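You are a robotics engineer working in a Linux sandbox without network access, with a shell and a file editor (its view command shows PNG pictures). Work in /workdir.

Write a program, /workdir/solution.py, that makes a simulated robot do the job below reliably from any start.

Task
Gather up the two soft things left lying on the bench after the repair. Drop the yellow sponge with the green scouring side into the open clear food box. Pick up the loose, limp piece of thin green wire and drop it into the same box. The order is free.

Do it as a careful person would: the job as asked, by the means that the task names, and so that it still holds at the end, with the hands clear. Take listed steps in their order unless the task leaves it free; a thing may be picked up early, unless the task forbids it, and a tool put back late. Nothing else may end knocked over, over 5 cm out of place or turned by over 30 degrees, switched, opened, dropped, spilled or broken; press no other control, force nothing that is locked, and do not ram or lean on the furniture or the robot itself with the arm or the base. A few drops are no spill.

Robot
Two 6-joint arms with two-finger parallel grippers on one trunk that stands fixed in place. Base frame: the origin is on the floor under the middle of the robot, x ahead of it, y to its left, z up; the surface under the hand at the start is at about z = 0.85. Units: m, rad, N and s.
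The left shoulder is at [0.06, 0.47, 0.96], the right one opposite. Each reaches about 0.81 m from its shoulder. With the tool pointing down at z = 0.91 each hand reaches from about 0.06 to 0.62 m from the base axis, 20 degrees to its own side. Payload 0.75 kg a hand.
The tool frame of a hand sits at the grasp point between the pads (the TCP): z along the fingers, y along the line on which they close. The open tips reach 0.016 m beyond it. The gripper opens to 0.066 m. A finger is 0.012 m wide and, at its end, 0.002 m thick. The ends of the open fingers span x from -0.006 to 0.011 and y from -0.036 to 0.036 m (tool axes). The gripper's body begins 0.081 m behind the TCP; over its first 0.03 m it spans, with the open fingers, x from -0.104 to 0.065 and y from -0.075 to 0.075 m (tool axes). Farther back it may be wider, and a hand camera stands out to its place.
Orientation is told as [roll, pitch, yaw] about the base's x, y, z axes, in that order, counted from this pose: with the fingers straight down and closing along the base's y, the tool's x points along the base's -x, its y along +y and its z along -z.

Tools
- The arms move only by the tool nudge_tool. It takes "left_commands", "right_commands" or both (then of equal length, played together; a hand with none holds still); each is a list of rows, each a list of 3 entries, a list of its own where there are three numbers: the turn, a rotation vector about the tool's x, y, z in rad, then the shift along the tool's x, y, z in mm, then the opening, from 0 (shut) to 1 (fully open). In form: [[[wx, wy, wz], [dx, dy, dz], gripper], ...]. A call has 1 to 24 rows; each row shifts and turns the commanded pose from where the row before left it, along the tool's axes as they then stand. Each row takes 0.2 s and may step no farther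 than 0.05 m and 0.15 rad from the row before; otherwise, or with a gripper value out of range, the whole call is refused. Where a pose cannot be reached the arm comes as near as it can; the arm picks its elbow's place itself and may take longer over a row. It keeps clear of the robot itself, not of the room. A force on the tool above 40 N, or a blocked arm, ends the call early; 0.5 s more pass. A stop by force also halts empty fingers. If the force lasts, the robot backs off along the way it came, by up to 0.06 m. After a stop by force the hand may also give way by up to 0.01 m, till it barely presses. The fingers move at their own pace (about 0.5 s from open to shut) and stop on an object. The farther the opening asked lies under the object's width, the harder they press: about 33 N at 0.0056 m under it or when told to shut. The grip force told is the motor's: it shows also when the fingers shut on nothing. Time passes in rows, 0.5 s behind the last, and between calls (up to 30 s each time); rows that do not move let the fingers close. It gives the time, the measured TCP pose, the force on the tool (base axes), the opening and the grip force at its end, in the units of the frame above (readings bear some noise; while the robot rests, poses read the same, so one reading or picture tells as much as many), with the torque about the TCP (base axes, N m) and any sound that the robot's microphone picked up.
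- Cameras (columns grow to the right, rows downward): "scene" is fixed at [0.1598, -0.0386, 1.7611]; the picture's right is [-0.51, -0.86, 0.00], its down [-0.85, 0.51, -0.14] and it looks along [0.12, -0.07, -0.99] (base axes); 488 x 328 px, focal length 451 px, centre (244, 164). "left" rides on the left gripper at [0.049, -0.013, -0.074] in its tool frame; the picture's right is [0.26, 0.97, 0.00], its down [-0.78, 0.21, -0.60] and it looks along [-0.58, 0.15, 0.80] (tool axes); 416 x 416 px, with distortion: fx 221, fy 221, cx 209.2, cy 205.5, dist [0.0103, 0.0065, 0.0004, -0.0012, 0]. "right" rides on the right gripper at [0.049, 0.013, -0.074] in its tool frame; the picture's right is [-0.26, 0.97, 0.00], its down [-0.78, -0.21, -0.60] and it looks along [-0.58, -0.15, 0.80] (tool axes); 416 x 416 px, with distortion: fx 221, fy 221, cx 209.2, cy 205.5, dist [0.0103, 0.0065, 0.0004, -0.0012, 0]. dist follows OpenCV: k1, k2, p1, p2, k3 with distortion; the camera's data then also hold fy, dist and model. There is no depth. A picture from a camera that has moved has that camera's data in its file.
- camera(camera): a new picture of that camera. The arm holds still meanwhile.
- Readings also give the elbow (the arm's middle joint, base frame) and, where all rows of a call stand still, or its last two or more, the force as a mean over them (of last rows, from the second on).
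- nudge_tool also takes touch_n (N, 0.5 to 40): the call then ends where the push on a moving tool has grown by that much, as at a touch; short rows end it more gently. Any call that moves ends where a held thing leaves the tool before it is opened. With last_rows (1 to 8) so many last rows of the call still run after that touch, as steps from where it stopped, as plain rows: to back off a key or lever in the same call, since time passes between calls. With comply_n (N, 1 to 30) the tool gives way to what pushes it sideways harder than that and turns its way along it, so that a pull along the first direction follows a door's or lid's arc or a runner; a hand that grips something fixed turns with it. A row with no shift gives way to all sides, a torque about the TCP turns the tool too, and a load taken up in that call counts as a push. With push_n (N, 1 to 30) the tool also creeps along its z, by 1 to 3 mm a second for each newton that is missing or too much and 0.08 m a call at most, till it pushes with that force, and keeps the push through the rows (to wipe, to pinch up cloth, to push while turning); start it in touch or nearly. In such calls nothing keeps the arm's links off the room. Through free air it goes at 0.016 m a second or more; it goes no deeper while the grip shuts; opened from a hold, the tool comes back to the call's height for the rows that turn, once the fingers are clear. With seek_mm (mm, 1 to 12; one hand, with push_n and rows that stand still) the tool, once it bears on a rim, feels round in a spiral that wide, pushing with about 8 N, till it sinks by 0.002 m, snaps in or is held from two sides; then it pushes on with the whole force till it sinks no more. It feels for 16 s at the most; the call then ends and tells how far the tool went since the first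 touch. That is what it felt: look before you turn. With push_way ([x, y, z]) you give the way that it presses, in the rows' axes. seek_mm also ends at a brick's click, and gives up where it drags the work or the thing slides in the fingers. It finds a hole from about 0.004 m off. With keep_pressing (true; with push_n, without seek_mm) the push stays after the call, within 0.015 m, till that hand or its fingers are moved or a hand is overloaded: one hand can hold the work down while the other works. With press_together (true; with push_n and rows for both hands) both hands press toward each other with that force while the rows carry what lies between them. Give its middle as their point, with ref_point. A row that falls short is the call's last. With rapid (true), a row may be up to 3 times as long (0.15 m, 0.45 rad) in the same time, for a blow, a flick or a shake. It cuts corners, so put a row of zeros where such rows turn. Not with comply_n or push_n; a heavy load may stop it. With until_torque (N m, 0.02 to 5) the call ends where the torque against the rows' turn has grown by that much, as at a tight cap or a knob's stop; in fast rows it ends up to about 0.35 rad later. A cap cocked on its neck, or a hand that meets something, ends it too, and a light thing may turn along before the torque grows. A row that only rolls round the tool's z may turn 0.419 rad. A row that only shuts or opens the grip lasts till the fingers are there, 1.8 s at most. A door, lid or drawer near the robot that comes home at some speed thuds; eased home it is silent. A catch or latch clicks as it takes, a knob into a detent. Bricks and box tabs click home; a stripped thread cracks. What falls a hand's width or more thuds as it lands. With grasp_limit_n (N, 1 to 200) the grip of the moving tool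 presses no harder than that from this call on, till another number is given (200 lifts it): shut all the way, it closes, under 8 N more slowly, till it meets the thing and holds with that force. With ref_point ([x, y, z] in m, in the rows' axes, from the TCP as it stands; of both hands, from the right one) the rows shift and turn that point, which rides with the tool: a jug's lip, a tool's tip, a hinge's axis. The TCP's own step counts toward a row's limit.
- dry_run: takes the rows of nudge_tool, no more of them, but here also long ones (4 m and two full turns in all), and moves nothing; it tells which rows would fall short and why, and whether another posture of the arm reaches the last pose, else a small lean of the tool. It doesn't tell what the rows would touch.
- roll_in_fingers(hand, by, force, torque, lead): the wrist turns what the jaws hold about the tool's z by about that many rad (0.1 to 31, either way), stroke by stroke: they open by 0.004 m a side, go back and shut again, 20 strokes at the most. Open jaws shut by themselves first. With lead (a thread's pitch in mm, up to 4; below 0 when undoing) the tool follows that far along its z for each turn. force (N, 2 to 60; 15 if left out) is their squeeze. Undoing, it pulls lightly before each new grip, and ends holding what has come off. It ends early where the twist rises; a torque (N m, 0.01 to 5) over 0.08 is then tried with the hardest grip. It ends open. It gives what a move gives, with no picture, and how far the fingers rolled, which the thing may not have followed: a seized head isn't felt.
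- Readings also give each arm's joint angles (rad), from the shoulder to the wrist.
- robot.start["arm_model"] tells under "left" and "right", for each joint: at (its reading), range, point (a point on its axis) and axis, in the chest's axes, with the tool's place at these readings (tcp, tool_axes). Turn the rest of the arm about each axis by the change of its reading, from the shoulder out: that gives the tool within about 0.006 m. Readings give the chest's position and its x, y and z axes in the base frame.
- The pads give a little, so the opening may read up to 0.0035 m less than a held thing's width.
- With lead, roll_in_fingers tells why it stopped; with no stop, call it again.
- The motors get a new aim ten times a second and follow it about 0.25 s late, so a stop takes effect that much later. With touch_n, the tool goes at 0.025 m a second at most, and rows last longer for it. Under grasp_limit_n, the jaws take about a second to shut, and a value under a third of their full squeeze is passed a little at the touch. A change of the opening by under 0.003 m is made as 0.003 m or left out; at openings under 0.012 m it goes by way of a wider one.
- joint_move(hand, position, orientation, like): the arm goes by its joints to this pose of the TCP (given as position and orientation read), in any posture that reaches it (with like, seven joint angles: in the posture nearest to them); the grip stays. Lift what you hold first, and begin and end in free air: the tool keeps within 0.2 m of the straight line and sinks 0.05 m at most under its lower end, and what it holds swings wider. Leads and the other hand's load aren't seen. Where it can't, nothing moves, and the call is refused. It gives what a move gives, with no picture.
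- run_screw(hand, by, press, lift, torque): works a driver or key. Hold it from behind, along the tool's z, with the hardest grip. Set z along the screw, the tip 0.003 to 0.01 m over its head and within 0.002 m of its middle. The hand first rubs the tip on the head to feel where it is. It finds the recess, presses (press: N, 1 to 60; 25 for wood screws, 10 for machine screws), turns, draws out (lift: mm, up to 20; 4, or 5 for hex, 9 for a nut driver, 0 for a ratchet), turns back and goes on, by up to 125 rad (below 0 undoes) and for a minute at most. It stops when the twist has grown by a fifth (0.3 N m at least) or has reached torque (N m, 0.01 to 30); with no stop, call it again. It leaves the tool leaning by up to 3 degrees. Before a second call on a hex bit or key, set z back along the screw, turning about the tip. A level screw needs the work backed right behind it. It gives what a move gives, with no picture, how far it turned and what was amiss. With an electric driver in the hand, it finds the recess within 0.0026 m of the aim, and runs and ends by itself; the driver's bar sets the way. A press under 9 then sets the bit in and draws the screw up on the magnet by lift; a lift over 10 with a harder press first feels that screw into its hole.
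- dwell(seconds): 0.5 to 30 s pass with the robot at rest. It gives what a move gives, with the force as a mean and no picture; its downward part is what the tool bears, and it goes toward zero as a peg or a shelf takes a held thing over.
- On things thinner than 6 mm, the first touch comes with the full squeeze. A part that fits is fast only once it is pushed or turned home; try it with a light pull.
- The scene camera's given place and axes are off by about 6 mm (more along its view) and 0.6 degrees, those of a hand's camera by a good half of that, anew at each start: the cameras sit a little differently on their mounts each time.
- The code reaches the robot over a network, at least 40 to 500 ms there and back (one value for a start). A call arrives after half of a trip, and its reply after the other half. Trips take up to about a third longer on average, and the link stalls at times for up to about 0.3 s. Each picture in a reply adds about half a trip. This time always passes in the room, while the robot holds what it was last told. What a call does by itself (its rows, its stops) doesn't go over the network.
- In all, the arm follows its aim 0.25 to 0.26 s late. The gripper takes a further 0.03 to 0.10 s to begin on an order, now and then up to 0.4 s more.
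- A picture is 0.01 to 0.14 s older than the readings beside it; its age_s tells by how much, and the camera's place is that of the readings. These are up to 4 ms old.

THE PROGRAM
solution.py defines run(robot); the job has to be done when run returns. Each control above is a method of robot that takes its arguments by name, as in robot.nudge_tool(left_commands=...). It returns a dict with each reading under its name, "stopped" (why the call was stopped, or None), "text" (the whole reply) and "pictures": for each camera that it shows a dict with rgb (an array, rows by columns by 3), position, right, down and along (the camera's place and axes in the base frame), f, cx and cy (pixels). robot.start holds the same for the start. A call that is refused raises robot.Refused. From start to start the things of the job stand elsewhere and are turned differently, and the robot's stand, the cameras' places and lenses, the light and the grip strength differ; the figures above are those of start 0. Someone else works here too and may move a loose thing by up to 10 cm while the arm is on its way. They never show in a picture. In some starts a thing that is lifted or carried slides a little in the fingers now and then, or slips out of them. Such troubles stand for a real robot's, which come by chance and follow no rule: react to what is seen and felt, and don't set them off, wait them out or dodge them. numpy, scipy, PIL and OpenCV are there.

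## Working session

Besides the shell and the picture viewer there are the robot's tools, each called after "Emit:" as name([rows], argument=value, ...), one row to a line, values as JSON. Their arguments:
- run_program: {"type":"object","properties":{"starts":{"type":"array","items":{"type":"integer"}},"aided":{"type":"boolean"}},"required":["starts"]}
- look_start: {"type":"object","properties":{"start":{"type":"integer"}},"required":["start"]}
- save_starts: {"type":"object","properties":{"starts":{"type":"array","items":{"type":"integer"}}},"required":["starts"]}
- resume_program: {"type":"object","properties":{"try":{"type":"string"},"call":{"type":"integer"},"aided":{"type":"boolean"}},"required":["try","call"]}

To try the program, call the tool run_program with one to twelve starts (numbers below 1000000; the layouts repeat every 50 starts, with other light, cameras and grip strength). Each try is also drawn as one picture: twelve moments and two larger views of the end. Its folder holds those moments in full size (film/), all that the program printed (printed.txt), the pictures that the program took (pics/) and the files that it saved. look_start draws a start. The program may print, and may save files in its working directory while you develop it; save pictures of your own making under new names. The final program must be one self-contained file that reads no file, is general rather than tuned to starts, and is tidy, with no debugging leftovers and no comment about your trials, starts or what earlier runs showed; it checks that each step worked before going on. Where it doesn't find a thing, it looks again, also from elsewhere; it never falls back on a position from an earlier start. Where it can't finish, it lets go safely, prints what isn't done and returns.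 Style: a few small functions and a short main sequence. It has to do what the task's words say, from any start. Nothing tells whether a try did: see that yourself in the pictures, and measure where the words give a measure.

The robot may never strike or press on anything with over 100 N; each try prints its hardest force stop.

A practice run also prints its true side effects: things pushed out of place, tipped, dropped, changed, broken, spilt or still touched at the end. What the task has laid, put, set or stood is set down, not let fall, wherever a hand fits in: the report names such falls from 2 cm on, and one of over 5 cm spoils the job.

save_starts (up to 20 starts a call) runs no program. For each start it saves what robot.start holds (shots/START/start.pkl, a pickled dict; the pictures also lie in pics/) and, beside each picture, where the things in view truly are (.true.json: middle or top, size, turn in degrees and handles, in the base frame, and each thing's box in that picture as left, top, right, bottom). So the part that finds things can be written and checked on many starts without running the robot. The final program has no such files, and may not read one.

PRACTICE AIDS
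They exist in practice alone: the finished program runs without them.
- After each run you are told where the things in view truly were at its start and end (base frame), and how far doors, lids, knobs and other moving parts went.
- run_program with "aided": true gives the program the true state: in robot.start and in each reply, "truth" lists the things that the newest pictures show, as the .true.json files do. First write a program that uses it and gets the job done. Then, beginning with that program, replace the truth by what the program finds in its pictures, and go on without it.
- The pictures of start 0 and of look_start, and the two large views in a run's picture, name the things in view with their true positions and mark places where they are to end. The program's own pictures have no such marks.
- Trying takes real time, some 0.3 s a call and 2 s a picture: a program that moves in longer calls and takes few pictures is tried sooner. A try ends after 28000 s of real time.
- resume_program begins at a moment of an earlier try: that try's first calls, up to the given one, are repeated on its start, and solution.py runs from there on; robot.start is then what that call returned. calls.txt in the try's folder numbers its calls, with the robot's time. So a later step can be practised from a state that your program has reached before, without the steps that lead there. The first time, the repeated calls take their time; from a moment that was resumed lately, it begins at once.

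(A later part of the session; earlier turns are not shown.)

```bash
cd /workdir/dev; cat build.sh; sh build.sh final; wc /workdir/solution.py; cat /workdir/solution.py
```

```text
cd /workdir/dev; cat p1.py p2.py > core.py; if [ "$1" = final ]; then cp core.py ../solution.py; else cat core.py tail.py $1 > ../solution.py; fi; python3 -c "import sys; sys.path.insert(0,'/workdir'); import solution"
  995  5441 45692 /workdir/solution.py
"""Gathers the green wire and the sponge from the bench into the clear food box.

The scene camera tells roughly where things are; the camera of the working hand
guides the last centimetres. After each drop the box is inspected from above, and
whatever is not in it yet is looked for and fetched again.
"""
from collections import namedtuple
from contextlib import suppress

import cv2
import numpy as np
from scipy.optimize import least_squares
from scipy.signal import fftconvolve
from scipy.spatial.transform import Rotation

# top: middle of the upper face; tilt: how far the hand is really turned off its
# readings there; score: how well the outline matched.
Solid = namedtuple("Solid", "top yaw size tilt score")
# The openings that hold a thing and that let it go.
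Grip = namedtuple("Grip", "shut release")

UP = np.array([0.0, 0.0, 1.0])
LEVEL = Rotation.identity()
DOWN = Rotation.from_euler("y", np.pi)

# The bench and the things on it
BENCH = 0.85
WORK_AREA = np.array([[0.18, -0.64], [0.72, 0.36]])
BOX_SIZE = np.array([0.162, 0.090, 0.060])
BOX_CORNER, BOX_TAPER, BOX_FLANGE = 0.026, 0.009, 0.010
SPONGE_SIZES = np.array([[0.094, 0.064, 0.032], [0.094, 0.032, 0.064], [0.064, 0.032, 0.094]])
SPONGE_CORNER = 0.0085
WIRE_LENGTH = 0.115
CLEAR, FAINT = 0.47, 0.22               # scores of the box's outline

# The gripper
OPEN = 0.066
FINGER_TIP = np.array([0.002, 0.0, 0.016])
TIP_CORNERS = np.array([[0.008, -0.033, 0.016], [0.008, 0.033, 0.016]])
WIRE_GRIP, FLAT_GRIP, SIDE_GRIP = Grip(0, 0.016), Grip(0.042, OPEN), Grip(0.016, 0.044)
LEAST_GRIP = 0.55                       # below this force the fingers are empty
GENTLE_SQUEEZE, FULL_SQUEEZE = 7, 200   # a hard squeeze makes the wire stick to the pads
BOX_BERTH = 0.015                       # nothing is gripped nearer to the box, which would be pushed
RELEASE_HEIGHT = 0.019                  # room for the sponge to sink out of the open fingers

# The arms
HAND_LENGTH = 0.2                       # wrist to TCP
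ARM_LENGTH = 0.578                      # shoulder to wrist, with the elbow still a little bent
PICK_RANGE = 0.64
CANT = 0.105                            # of the hand as it straddles the sponge
MOST_LEAN, MOST_SLOPE = 0.62, 0.3       # of the hand, and of the sponge, over the box
TRAVEL_HEIGHT = BENCH + 0.145
SEARCH_SPOTS = np.array([[0.35, 0.45], [0.35, 0.35], [0.45, 0.2], [0.35, 0.2], [0.26, 0.2]])

ATTEMPTS, PATIENCE = 24, 8              # in all; at one thing before turning to the other


# ---------------------------------------------------------------- geometry

def norm(vectors):
    return np.linalg.norm(vectors, axis=-1)


def wrap(angle, period=2 * np.pi):
    return (angle + period / 2) % period - period / 2


def turn(yaw):
    return Rotation.from_rotvec(yaw * UP)


def local(solid, points):
    """Points in the solid's own axes, counted from the middle of its top."""
    return turn(-solid.yaw).apply(points - solid.top)


def outside(points, size, corner):
    """Signed distance of points from a centred, rounded rectangle."""
    beyond = np.abs(points[..., :2]) - size[:2] / 2 + corner
    return norm(np.maximum(beyond, 0)) + np.minimum(beyond.max(-1), 0) - corner


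def outline(size, corner, spacing=0.004):
    """Points along a centred, rounded rectangle, and their outward normals."""
    angles = np.linspace(0, 2 * np.pi, 40, endpoint=False) + np.pi / 40
    normals = np.c_[np.cos(angles), np.sin(angles), 0 * angles]
    ring = np.sign(normals) * (size / 2 - corner) + corner * normals
    ring = np.vstack([ring, ring[:1]])
    way = np.r_[0, np.cumsum(norm(np.diff(ring, axis=0)))]
    stops = np.arange(0, way[-1], spacing)
    points = np.array([np.interp(stops, way, column) for column in ring.T]).T
    normals = np.cross(np.roll(points, -1, 0) - np.roll(points, 1, 0), UP)
    return points, normals / norm(normals)[:, None]


def direction(points):
    """Yaw of the line that fits the points best."""
    axis = np.linalg.svd(points[:, :2] - points[:, :2].mean(0), full_matrices=False)[2][0]
    return np.arctan2(axis[1], axis[0])


def middle_of(points):
    return (points.min(0) + points.max(0)) / 2


def area_round(point, reach):
    return point[:2] + [[-reach], [reach]]


def lies_in(area, point):
    return np.all(point[:2] > area[0]) and np.all(point[:2] < area[1])


# ---------------------------------------------------------------- seeing

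class View:
    """A picture, balanced so that the bench is white, with its camera's geometry.

    A hand camera's view has the TCP as its pivot: its true axes are turned about
    that point by a tilt that the readings do not show.
    """

    def __init__(self, picture, pivot=None):
        rgb = np.asarray(picture["rgb"], np.float32)
        grey = rgb.mean(-1)
        self.rgb = rgb / np.median(rgb[grey >= 0.7 * np.percentile(grey, 92)], axis=0).clip(1)
        self.grey = self.rgb.mean(-1)
        self.origin = np.array(picture["position"], float)
        self.axes = np.array([picture["right"], picture["down"], picture["along"]], float)
        self.focal = picture["f"]
        self.matrix = np.array([[self.focal, 0, picture["cx"] - 0.5],
                                [0, picture.get("fy", self.focal), picture["cy"] - 0.5], [0, 0, 1]])
        self.distortion = np.array(picture.get("dist", np.zeros(5)), float)
        self.on_hand = pivot is not None
        self.pivot = pivot if self.on_hand else self.origin

    def eye(self, tilt):
        return self.pivot + tilt.apply(self.origin - self.pivot)

    def pixels(self, points, tilt=LEVEL):
        seen = (points.reshape(-1, 3) - self.eye(tilt)) @ tilt.apply(self.axes).T
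        flat = (seen[:, :2] / seen[:, 2:].clip(1e-6)).clip(-3, 3)
        square = (flat ** 2).sum(1, keepdims=True)
        k1, k2, p1, p2, k3 = self.distortion
        flat = (flat * (1 + k1 * square + k2 * square ** 2 + k3 * square ** 3
                        + 2 * flat @ [[p2], [p1]]) + square * [p2, p1])
        return (flat @ self.matrix[:2, :2] + self.matrix[:2, 2]).reshape(*points.shape[:-1], 2)

    def rays(self, pixels):
        flat = cv2.undistortPoints(np.array(pixels, float).reshape(-1, 1, 2), self.matrix, self.distortion)
        return np.c_[flat[:, 0], np.ones(len(flat))] @ self.axes

    def on_plane(self, pixels, height, tilt=LEVEL):
        rays, eye = tilt.apply(self.rays(pixels)), self.eye(tilt)
        return eye + rays * (height - eye[2]) / np.minimum(rays[:, 2:], -1e-3)

    def sample(self, image, points, tilt=LEVEL):
        """The image's values at a 2-D array of points; 0 outside the picture."""
        return cv2.remap(image, self.pixels(points, tilt).astype(np.float32), None, cv2.INTER_LINEAR)

    def pixel_size(self, point):
        return norm(point - self.origin) / self.focal


def square(width):
    return np.ones((int(width), int(width)), np.uint8)


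def fit_solid(view, pixels, guess, corner, taper=0.0, inset=0.0, height_slack=0.012):
    """Fits an upright solid, narrower by `taper` at its foot, to pixels `inset` within its silhouette.

    Returns it and each pixel's error, in pixels.
    """
    rays, pixel = view.rays(pixels), view.pixel_size(guess.top)
    depths = np.linspace(0, 1, 9)[:, None, None]
    slack = np.array([height_slack, 0.05, 0.05] if view.on_hand else [0.003, 1e-4, 1e-4])

    def solid_at(x):
        return guess._replace(top=x[:3], yaw=x[5], tilt=Rotation.from_rotvec([x[3], x[4], 0]))

    def misfit(solid):
        eye = local(solid, view.eye(solid.tilt))
        ways = (turn(-solid.yaw) * solid.tilt).apply(rays)
        cuts = eye - ways * (depths * solid.size[2] + eye[2]) / ways[:, 2:]
        return (outside(cuts, solid.size, corner) + taper * depths[..., 0]).min(0) / pixel + inset

    def residuals(x):
        errors = misfit(solid_at(x))
        damped = errors / (1 + errors ** 2) ** 0.3
        return np.r_[damped * np.sqrt(80 / len(errors)), (x[2:5] - [BENCH + guess.size[2], 0, 0]) / slack]

    start = np.r_[guess.top, guess.tilt.as_rotvec()[:2], guess.yaw]
    solid = solid_at(least_squares(residuals, start, x_scale=[1, 1, 1, 10, 10, 10], max_nfev=30).x)
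    return solid, np.abs(misfit(solid))


def sponge_mask(view):
    """Broad patches of the sponge's green or yellow."""
    red, green, blue = cv2.split(cv2.GaussianBlur(view.rgb, (0, 0), 0.7))
    coloured = (green - np.minimum(red, blue) > 0.13 * (green + 0.2)) & (green > 0.72 * red) & (green > blue)
    closed = cv2.morphologyEx(coloured.astype(np.uint8), cv2.MORPH_CLOSE, square(3))
    return cv2.morphologyEx(closed, cv2.MORPH_OPEN, square(11 if view.on_hand else 5))


def find_sponge(view):
    """The sponge, on whichever face it lies, or None."""
    mask = sponge_mask(view)
    black = ((view.grey < 0.33) & (cv2.dilate(mask, square(5)) == 0)).astype(np.uint8)
    hidden = cv2.dilate(black, square(9), borderValue=1)
    found = []
    for contour in cv2.findContours(mask, cv2.RETR_EXTERNAL, cv2.CHAIN_APPROX_NONE)[0]:
        pixels = contour[:, 0]
        patch = view.on_plane(pixels, BENCH + SPONGE_SIZES[0, 2])
        middle, sides, angle = cv2.minAreaRect(patch[:, :2].astype(np.float32))
        edge = pixels[hidden[pixels[:, 1], pixels[:, 0]] == 0]
        inner = view.rgb[cv2.erode(cv2.drawContours(0 * mask, [contour], 0, 1, cv2.FILLED), square(3)) > 0]
        green = inner[:, 1] > 1.15 * inner[:, 0]
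        plain = green.mean() > 0.3 or inner[~green, 1].std() < 0.2 * inner[~green, 1].mean()
        if not (lies_in(WORK_AREA, np.array(middle)) and min(sides) > 0.024 and 0.05 < max(sides) < 0.25
                and plain and len(edge) > 0.35 * len(pixels)):
            continue
        edge = edge[::1 + len(edge) // 150]
        for size, trust in zip(SPONGE_SIZES, (1, 0.85, 0.7)):
            for yaw in np.radians(angle) + np.array([0, np.pi / 2]):
                guess = Solid(np.r_[middle, BENCH + size[2]], yaw, size, LEVEL, 0)
                sponge, errors = fit_solid(view, edge, guess, SPONGE_CORNER, inset=0.6)
                oddness = np.hypot((sponge.top[2] - guess.top[2]) / 0.06, sponge.tilt.magnitude() / 0.4)
                match = np.exp(-errors ** 2 / 4).mean() / (1 + oddness ** 2)
                found.append(sponge._replace(score=trust * match * (1 if green.any() else 0.8)))
    best = max(found, key=lambda sponge: sponge.score, default=None)
    return best if best and best.score > 0.4 else None


def without_glints(view):
    opened = cv2.morphologyEx(view.grey, cv2.MORPH_OPEN, square(3))
    return cv2.GaussianBlur(opened, (0, 0), 0.9 if view.on_hand else 0.6)


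def box_guesses(view, area, count=6, cell=0.003):
    """Likely places of the box: where all quarters of its rim are darker inside than outside."""
    half = 33
    xs, ys = (np.arange(low - half * cell, high + half * cell, cell) for low, high in area.T)
    grid = np.stack(np.meshgrid(xs, ys, [BENCH + BOX_SIZE[2]], indexing="ij"), -1)[:, :, 0]
    grey = view.sample(without_glints(view), grid)
    slope = np.array(np.gradient(cv2.GaussianBlur(grey, (0, 0), 0.8)))
    bright = cv2.erode((grey > 0.55).astype(np.uint8), square(7))
    slope -= [cv2.GaussianBlur(bright * part, (0, 0), 3) for part in slope]
    slope *= bright / (np.hypot(*slope) + 0.015)
    points, normals = outline(BOX_SIZE, BOX_CORNER, cell)
    quarters = 2 * (points[:, 0] > 0) + (points[:, 1] > 0)
    yaws, scores = np.arange(0, np.pi, np.pi / 36), []
    for yaw in yaws:
        stencils = np.zeros((4, 2, 2 * half + 1, 2 * half + 1), np.float32)
        rows, columns = (half - np.round(turn(yaw).apply(points)[:, :2] / cell).astype(int)).T
        stencils[quarters, :, rows, columns] = turn(yaw).apply(normals)[:, :2]
        scores.append(np.sqrt(fftconvolve(slope[None], stencils, "valid", axes=(2, 3)).sum(1).clip(0)).sum(0))
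    best, yaws = np.max(scores, 0), yaws[np.argmax(scores, 0)]
    peaks = np.argwhere(best == cv2.dilate(best, square(7)))
    peaks = sorted(map(tuple, peaks), key=lambda peak: -best[peak])[:count]
    return [Solid(grid[half:, half:][peak], yaws[peak], BOX_SIZE, LEVEL, 0) for peak in peaks]


def box_silhouette(view, box):
    """The box's silhouette as points in the plane of its rim, and their outward normals."""
    rim, normals = outline(BOX_SIZE, BOX_CORNER)
    eye = local(box, view.eye(box.tilt))
    foot = rim - BOX_TAPER * normals - BOX_SIZE[2] * UP
    foot = eye + (foot - eye) * eye[2] / (eye[2] + BOX_SIZE[2])
    points = np.where(((foot - rim) * normals).sum(1, keepdims=True) > 0, foot, rim)
    return turn(box.yaw).apply(points) + box.top, turn(box.yaw).apply(normals)


def shows_whole(view, box, margin=5):
    pixels = view.pixels(box_silhouette(view, box)[0], box.tilt)
    return np.all((pixels > margin) & (pixels < np.array(view.grey.shape[::-1]) - margin))


def refine_box(view, box):
    """Draws the box's silhouette onto the steps in brightness near it, and scores the match.

    The clear plastic darkens the white bench and lightens the dark floor beyond its edge.
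    """
    smooth = without_glints(view)
    clean = sponge_mask(view) == 0
    polarity = sum(sign * cv2.erode((clean & ground).astype(np.float32), square(5), borderValue=0)
                   for sign, ground in ((1, smooth > 0.5), (-1, (smooth > 0.2) & (smooth < 0.6))))

    def steps_at(offsets):
        points, normals = box_silhouette(view, box)
        across = points[:, None] + offsets[:, None] * normals[:, None]
        reach = np.maximum(1.5 * view.pixel_size(points), 0.0015)[:, None, None] * normals[:, None]
        far_in, inner, outer, far_out = (view.sample(smooth, across + k * reach, box.tilt) for k in (-3, -1, 1, 3))
        sign = view.sample(polarity, across, box.tilt)
        shading = (sign * (far_out - outer)).clip(0) + (sign * (inner - far_in)).clip(0)
        return across, sign * (outer - inner) - shading / 2

    for span in (0.012, 0.008, 0.005, 0.003, 0.003):
        offsets = np.arange(-span, span, 0.0005)
        across, steps = steps_at(offsets)
        steps = (np.roll(steps, 1, 0) + steps + np.roll(steps, -1, 0)) / 3 * (steps != 0)
        edge = across[np.arange(len(across)), np.argmax(steps * np.exp(-(offsets / span) ** 2), axis=1)]
        edge = edge[steps.max(1) > 0.015]
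        if len(edge) < 15:
            return box._replace(score=0)
        box = fit_solid(view, view.pixels(edge, box.tilt), box, BOX_CORNER, BOX_TAPER, height_slack=0.002)[0]
    return box._replace(score=np.clip(steps_at(np.zeros(1))[1] / 0.05, -1, 1).mean())


def find_box(view, area=WORK_AREA, least_score=CLEAR):
    box = max((refine_box(view, guess) for guess in box_guesses(view, area)), key=lambda box: box.score)
    return box if box.score > least_score else None


def wire_mask(view):
    """The wire's blue-green, as a hand camera shows it."""
< truncated lines 319-660 >
...at_tips(arm, wire_mask), arm.aim
    if tips.any():
        arm.go(aim - [0, 0, 0, 0, 0, 0.35], 0.02)
        tips &= at_tips(arm, wire_mask)
        arm.go(aim, 0.02)
    return tips.any()


def free_spot(scene, box, arms, cell=0.005):
    """A place on the bare bench that both arms reach well."""
    grid = np.mgrid[0.15:0.6:cell, -0.3:0.3:cell, BENCH:1:1][..., 0].transpose(1, 2, 0)
    bare = scene.sample(cv2.erode(scene.rgb.min(-1), square(3)), grid) > 0.5
    bare[3:] &= bare[:-3].copy()    # more room toward the bench's near edge
    bare &= beyond_rim(box, grid.reshape(-1, 3)).reshape(bare.shape) > 0.01
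    room = cell * cv2.distanceTransform(bare.astype(np.uint8), cv2.DIST_L2, 5)
    costs = np.max([arm.distance(grid) for arm in arms], axis=0) + 15 * (0.075 - room).clip(0)
    return grid[np.unravel_index(np.argmin(costs), costs.shape)]


# ---------------------------------------------------------------- picking up

def examine_sponge(arm, sponge, box):
    """The sponge as the hand sees it from close above, or None unless it lies there, beside the box."""
    seen = find_sponge(arm.look_at(sponge.top, sponge.yaw, 0.13))
    there = seen is not None and norm((seen.top - sponge.top)[:2]) < 0.05
    return seen if there and beyond_rim(box, seen.top) > BOX_BERTH else None


def follow_sponge(view, sponge):
    """The sponge as this view shows it, if it shows it clearly, else as it was seen before."""
    seen = find_sponge(view)
    if seen is None or seen.score < 0.75:
        return sponge
    if norm((seen.top - sponge.top)[:2]) > 0.02:
        raise Setback("the sponge has been moved")
    return seen


def straddle(arm, sponge, side, depth, pitch):
    """Brings the open fingertips down past the edges of the sponge, which is as wide as they are.

    The hand is slightly canted: the finger on `side` goes down first, by `depth`, and
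    nudges the sponge along, so that the other one just clears its edge.
    """
    yaw = arm.pose[3] + wrap(sponge.yaw - arm.pose[3], np.pi)
    tip = FINGER_TIP + [0, side * OPEN / 2, 0]

    def beside(gap, height):
        top = (sponge.top[2] + BENCH + sponge.size[2]) / 2 + 0.008 * abs(arm.rotation.apply([1, 0, 0])[2])
        return np.r_[sponge.top[:2], top] + turn(yaw).apply([0, side * (OPEN / 2 + gap), height])

    def canted(height):
        return arm.reach(beside(0.003, height), yaw, tip, sponge.tilt, yaw, 30, -side * CANT, pitch)[0]

    arm.go(canted(0.05), 0.02)
    sponge = follow_sponge(arm.look(), sponge)
    for height in (0.035, 0.02):
        arm.go(arm.aim + canted(height) - arm.pose)
    sponge = follow_sponge(arm.look(), sponge)
    for gap, height in ((0.003, -depth), (-0.003, -depth), (-0.004, -0.014)):
        arm.close_in(beside(gap, height), tip, sponge.tilt, 0.0015)
    return sponge


def edge_caught(arm, sponge):
    """Whether a finger is seen to dent or tip the flat-lying sponge; a far leaning hand cannot tell."""
    if sponge.size[1] < FLAT_GRIP.shut or norm(arm.pose[4:]) > 0.4:
        return False
    seen = find_sponge(arm.look())
    return seen is None or seen.score < 0.75 or (seen.tilt * sponge.tilt.inv()).magnitude() > 0.03


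def pick_sponge(arm, sponge, box):
    """Grips the sponge across its width and lifts it; returns its corners in the tool's axes.

    If the hand will have to lean far over the box, it leans here too, so that the sponge lands flat.
    """
    away = np.copysign(1, arm.rotation.apply([0, 1, 0]) @ (sponge.top - box.top))
    pitch = np.clip(pitch_of(arm.over(box)[0]) + MOST_SLOPE, -MOST_SLOPE, 0) if arm.drops_well(box) else 0
    for side, depth in ((away, 0.0035), (-away, 0.001), (away, 0.006)):
        sponge = straddle(arm, sponge, side, depth, pitch)
        arm.note_pick(FLAT_GRIP)
        if not edge_caught(arm, sponge):
            break
    arm.close_in(arm.place((0, 0, 0.013)), (0, 0, 0), within=0.002)
    held = (sponge.tilt * arm.rotation).inv().apply(sponge_corners(sponge) - arm.position)
    for grip in (FLAT_GRIP, SIDE_GRIP):
        if not arm.holds():
            arm.note_pick(grip)
            arm.set_opening(grip.shut, grasp_limit_n=FULL_SQUEEZE)
    arm.rise()
    if not arm.holds():
        raise Setback("the fingers missed the sponge")
    return held - [0, held[:, 1].mean(), 0]


def stretch_of(wire, index):
    """The middle and the direction of the stretch of wire round one of its points."""
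    around = wire[norm(wire - wire[index]) < 0.01]
    return around.mean(0), direction(around)


def wire_grasp(wire, box):
    """The stretch to pinch: near the wire's middle, and clear of the box."""
    farthest = norm(wire[:, None] - wire).max(1)
    return stretch_of(wire, np.argmin(farthest + 2 * (0.035 - beyond_rim(box, wire)).clip(0)))


def examine_wire(arm, wire, box):
    """The wire as the hand sees it from close above, or None unless it lies there, beside the box."""
    point, heading = wire_grasp(wire, box)
    seen = find_wire(arm.look_at(point, heading, 0.14), area_round(point, 0.08))
    there = seen is not None and norm(seen - point).min() < 0.05
    return seen if there and beyond_rim(box, wire_grasp(seen, box)[0]) > BOX_BERTH else None


def follow_wire(view, point):
    """The middle of the stretch of wire at the point; the point itself if a finger hides the wire there."""
    for pixels in wire_strands(view):
        piece = view.on_plane(pixels, BENCH)
        if norm(piece - point).min() < 0.015:
            return stretch_of(piece, np.argmin(norm(piece - point)))[0]
    if view.sample(view.grey, point[None, None]) > 0.4:
        raise Setback("the wire has been moved")
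    return point


def pick_wire(arm, wire, box):
    """Pinches the wire and lifts it; returns its points in the tool's axes."""
    point, heading = wire_grasp(wire, box)
    shape = turn(-heading).apply(wire - point) * [1, 0.5, 0]    # its bend will partly roll downward
    arm.opening = WIRE_GRIP.release
    arm.go(arm.reach(point + 0.045 * UP, heading, FINGER_TIP, near=arm.pose[3])[0])
    for clearance in (0.014, 0.012):
        point = follow_wire(arm.look(), point)
        arm.close_in(point + clearance * UP, FINGER_TIP, within=0.002)
    arm.work_on_bench(0.005)
    arm.set_opening(WIRE_GRIP.shut, grasp_limit_n=GENTLE_SQUEEZE)
    held = FINGER_TIP + (arm.rotation.inv() * turn(heading)).apply(shape)
    arm.note_pick(WIRE_GRIP)
    arm.rise()
    if not at_tips(arm, lifted_wire_mask, 40).any():
        raise Setback("the fingers missed the wire")
    return held


# ---------------------------------------------------------------- letting go

def hand_outline(opening):
    """Points on the fingers' flanks, the camera and the gripper's body, in the tool's axes."""
    back = np.linspace(0, 0.097, 25)
    flanks = [np.c_[x + widening * back, side * (opening / 2 + 0.003 + 0.4 * back), 0.016 - back]
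              for side in (-1, 1) for x, widening in ((0.011, 0.2), (-0.006, -0.2))]
    body = [[x, y, -0.081] for x in (-0.104, 0, 0.065) for y in (-0.075, 0, 0.075)]
    return np.vstack(flanks + [body, [0.07, 0, -0.06]])


def depth_of(held, rotation):
    """How far the load or the fingers reach down below the load's middle."""
    return -rotation.apply(np.vstack([held, TIP_CORNERS]) - middle_of(held))[:, 2].min()


def carry(arm, held, point, heading, tilt=LEVEL):
    """Brings the load well clear above a point, with its length along `heading` and as level as it can be."""
    height = 0.07
    for _ in range(2):
        pose = arm.reach(point + height * UP, heading + direction(held), middle_of(held), tilt, heading,
                         pitch=pitch_of(arm.pick_pose))[0]
        height = max(height, 0.04 + depth_of(held, rotation_of(pose)))
    arm.go(pose, 0.02)
    if not arm.holds():
        raise Setback("the load has slipped out of the fingers")


def set_down(arm, held, spot, heading):
    """Lays the load on the bench."""
    carry(arm, held, spot + 0.06 * UP, arm.bearing(spot) + wrap(heading - arm.bearing(spot), np.pi))
    arm.close_in(spot + (depth_of(held, arm.rotation) + RELEASE_HEIGHT) * UP, middle_of(held), within=0.006)
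    arm.set_opening(arm.pick_grip.release, rest=2)


def is_loaded(arm):
    """Whether the load is still there. The sponge can jam even between open fingers, so they feel for it."""
    if arm.pick_grip is WIRE_GRIP:
        return arm.holds() or wire_clings(arm)
    arm.set_opening(arm.pick_grip.shut)
    return arm.holds()


def drop_in(arm, held, box):
    """Lowers the load into the box as far as the opening hand fits, and lets it go."""
    opening, middle = arm.pick_grip.release, middle_of(held)
    hand = (turn(-box.yaw) * box.tilt * arm.rotation).apply(hand_outline(opening) - middle)
    over_rim = outside(hand, BOX_SIZE, BOX_CORNER) > -BOX_FLANGE
    lowest = max(0.004 - hand[over_rim, 2].min(), 0.025 - BOX_SIZE[2])
    for height in (depth_of(held, box.tilt * arm.rotation) + 0.01, lowest):
        arm.close_in(box.top + height * UP, middle, box.tilt, 0.002)
    for _ in range(3):
        arm.set_opening(opening, rest=2)
        if arm.gap < opening - 0.0008:  # fingers that bear on the rim would lift the box
            arm.set_opening(arm.gap - 0.008)
        if arm.pick_grip is not FLAT_GRIP or not is_loaded(arm):
            return


def empty_hand(arm):
    """Leaves the hand raised and empty; returns whether it was empty already.

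    What is still held is put back. A wire that clings to a finger is stripped off
    by shutting and opening on the bench.
    """
    for attempt in range(5):
        arm.rise()
        if arm.pick_pose is None or not is_loaded(arm):
            arm.pick_pose = None
            return attempt == 0
        arm.return_to_pick()
        if arm.holds():
            arm.set_opening(arm.pick_grip.release, rest=2)
        else:
            arm.work_on_bench(*arm.pick_grip)
    return False


# ---------------------------------------------------------------- the job

class Item:
    """A thing to fetch: the steps that are special to it, and how the work on it stands."""

    def __init__(self, name, find, middle, examine, pick, is_in):
        self.name, self.find, self.middle = name, find, middle
        self.examine, self.pick, self.is_in = examine, pick, is_in
        self.done, self.tries = False, 0
        self.mirages = []   # places where it was sighted, but not found on a closer look


def choose_arm(arms, place, scene, box):
    """The arm to pick up what lies at `place`. A thing is handed on only if that brings it nearer."""
    first, second = sorted(arms, key=lambda arm: 100 * max(arm.distance(place) - PICK_RANGE, 0)
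                           + min(arm.over(box)[1], 2))
    if first.drops_well(box) or second.distance(place) > second.distance(free_spot(scene, box, arms)) + 0.03:
        return first
    return second


def same_place(box, other):
    return norm((box.top - other.top)[:2]) < 0.008 and abs(wrap(box.yaw - other.yaw, np.pi)) < 0.1


def deliver(arm, held, scene, rough, box):
    """Drops the load in the box, following it if it is moved; returns where the scene shows the box.

    If only the other arm gets at the box, the load is laid down within its reach instead.
    """
    shown = refine_box(scene, rough)
    unmoved = shown.score < FAINT       # what the scene does not show is taken on trust
    rough = rough if unmoved else shown
    for _ in range(4):
        if not arm.drops_well(rough):
            spot = free_spot(scene, rough, [arm, arm.partner])
            set_down(arm, held, spot, arm.partner.bearing(spot))
            return None
        carry(arm, held, box.top, box.yaw, box.tilt)
        glimpse = refine_box(look_from_above(arm.robot), rough)
        if unmoved or (glimpse.score > FAINT and same_place(glimpse, rough)):
            drop_in(arm, held, box)
            return rough
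        carry(arm, held, box.top + [0, 0.2 * arm.outward, 0], box.yaw, box.tilt)
        seen = find_box(look_from_above(arm.robot), area_round(rough.top, 0.12), min(CLEAR, 0.8 * rough.score))
        if seen is None:
            break
        unmoved = same_place(seen, rough)
        shift, twist = np.r_[(seen.top - rough.top)[:2], 0], wrap(seen.yaw - rough.yaw, np.pi)
        box, rough = box._replace(top=box.top + shift, yaw=box.yaw + twist), seen
    raise Setback("the box is not where it was")


def astray(item, scene, box):
    """The thing, if the scene camera shows it outside the box, but not where it has misled twice."""
    thing = item.find(scene)
    if thing is None or beyond_rim(box, item.middle(thing)) < 0.005:
        return None
    return thing if sum(norm(place - item.middle(thing)) < 0.04 for place in item.mirages) < 2 else None


def fetch(item, arms, scene, rough):
    """One attempt at a thing; it is done once it is seen in the box."""
    thing = astray(item, scene, rough)
    if thing is None:
        arm = arm_for(rough, arms)
        item.done = item.is_in(*inspect(arm, rough))
        if item.done:
            return
        arm.park()
        thing = search(item.name, item.find, arms)
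        if beyond_rim(rough, item.middle(thing)) < -0.015:
            raise Setback(f"the {item.name} is in the box, but not well in")
    arm = choose_arm(arms, item.middle(thing), scene, rough)
    box = inspect(arm, rough)[1] if arm.drops_well(rough) else rough
    seen = item.examine(arm, thing, box)
    if seen is None:
        item.mirages.append(item.middle(thing))
        raise Setback(f"the {item.name} does not lie where it was sighted")
    item.done = False
    rough = deliver(arm, item.pick(arm, seen, box), scene, rough, box)
    item.done = empty_hand(arm) and rough is not None and item.is_in(*inspect(arm, rough))


def clear_away(arms):
    for arm in arms:
        with suppress(Setback, arm.robot.Refused):
            empty_hand(arm)
        for _ in range(3):
            with suppress(Setback, arm.robot.Refused):
                arm.park()


def run(robot):
    arms = right, left = Arm(robot, "right"), Arm(robot, "left")
    right.partner, left.partner = left, right
    items = [Item("wire", find_wire, middle_of, examine_wire, pick_wire, wire_is_in),
             Item("sponge", find_sponge, lambda sponge: sponge.top, examine_sponge, pick_sponge, sponge_is_in)]
    for _ in range(ATTEMPTS):
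        try:
            clear_away(arms)
            scene = look_from_above(robot)
            box = locate_box(scene, arms)
            left_out = [item for item in items if not item.done or astray(item, scene, box) is not None]
            if not left_out:
                break
            item = min(left_out, key=lambda item: item.tries // PATIENCE)
            item.tries += 1
            fetch(item, arms, scene, box)
        except (Setback, robot.Refused) as setback:
            print("Starting over:", setback)
    clear_away(arms)
    for item in items:
        if not item.done:
            print(f"Not done: the {item.name} was not seen in the box.")
```

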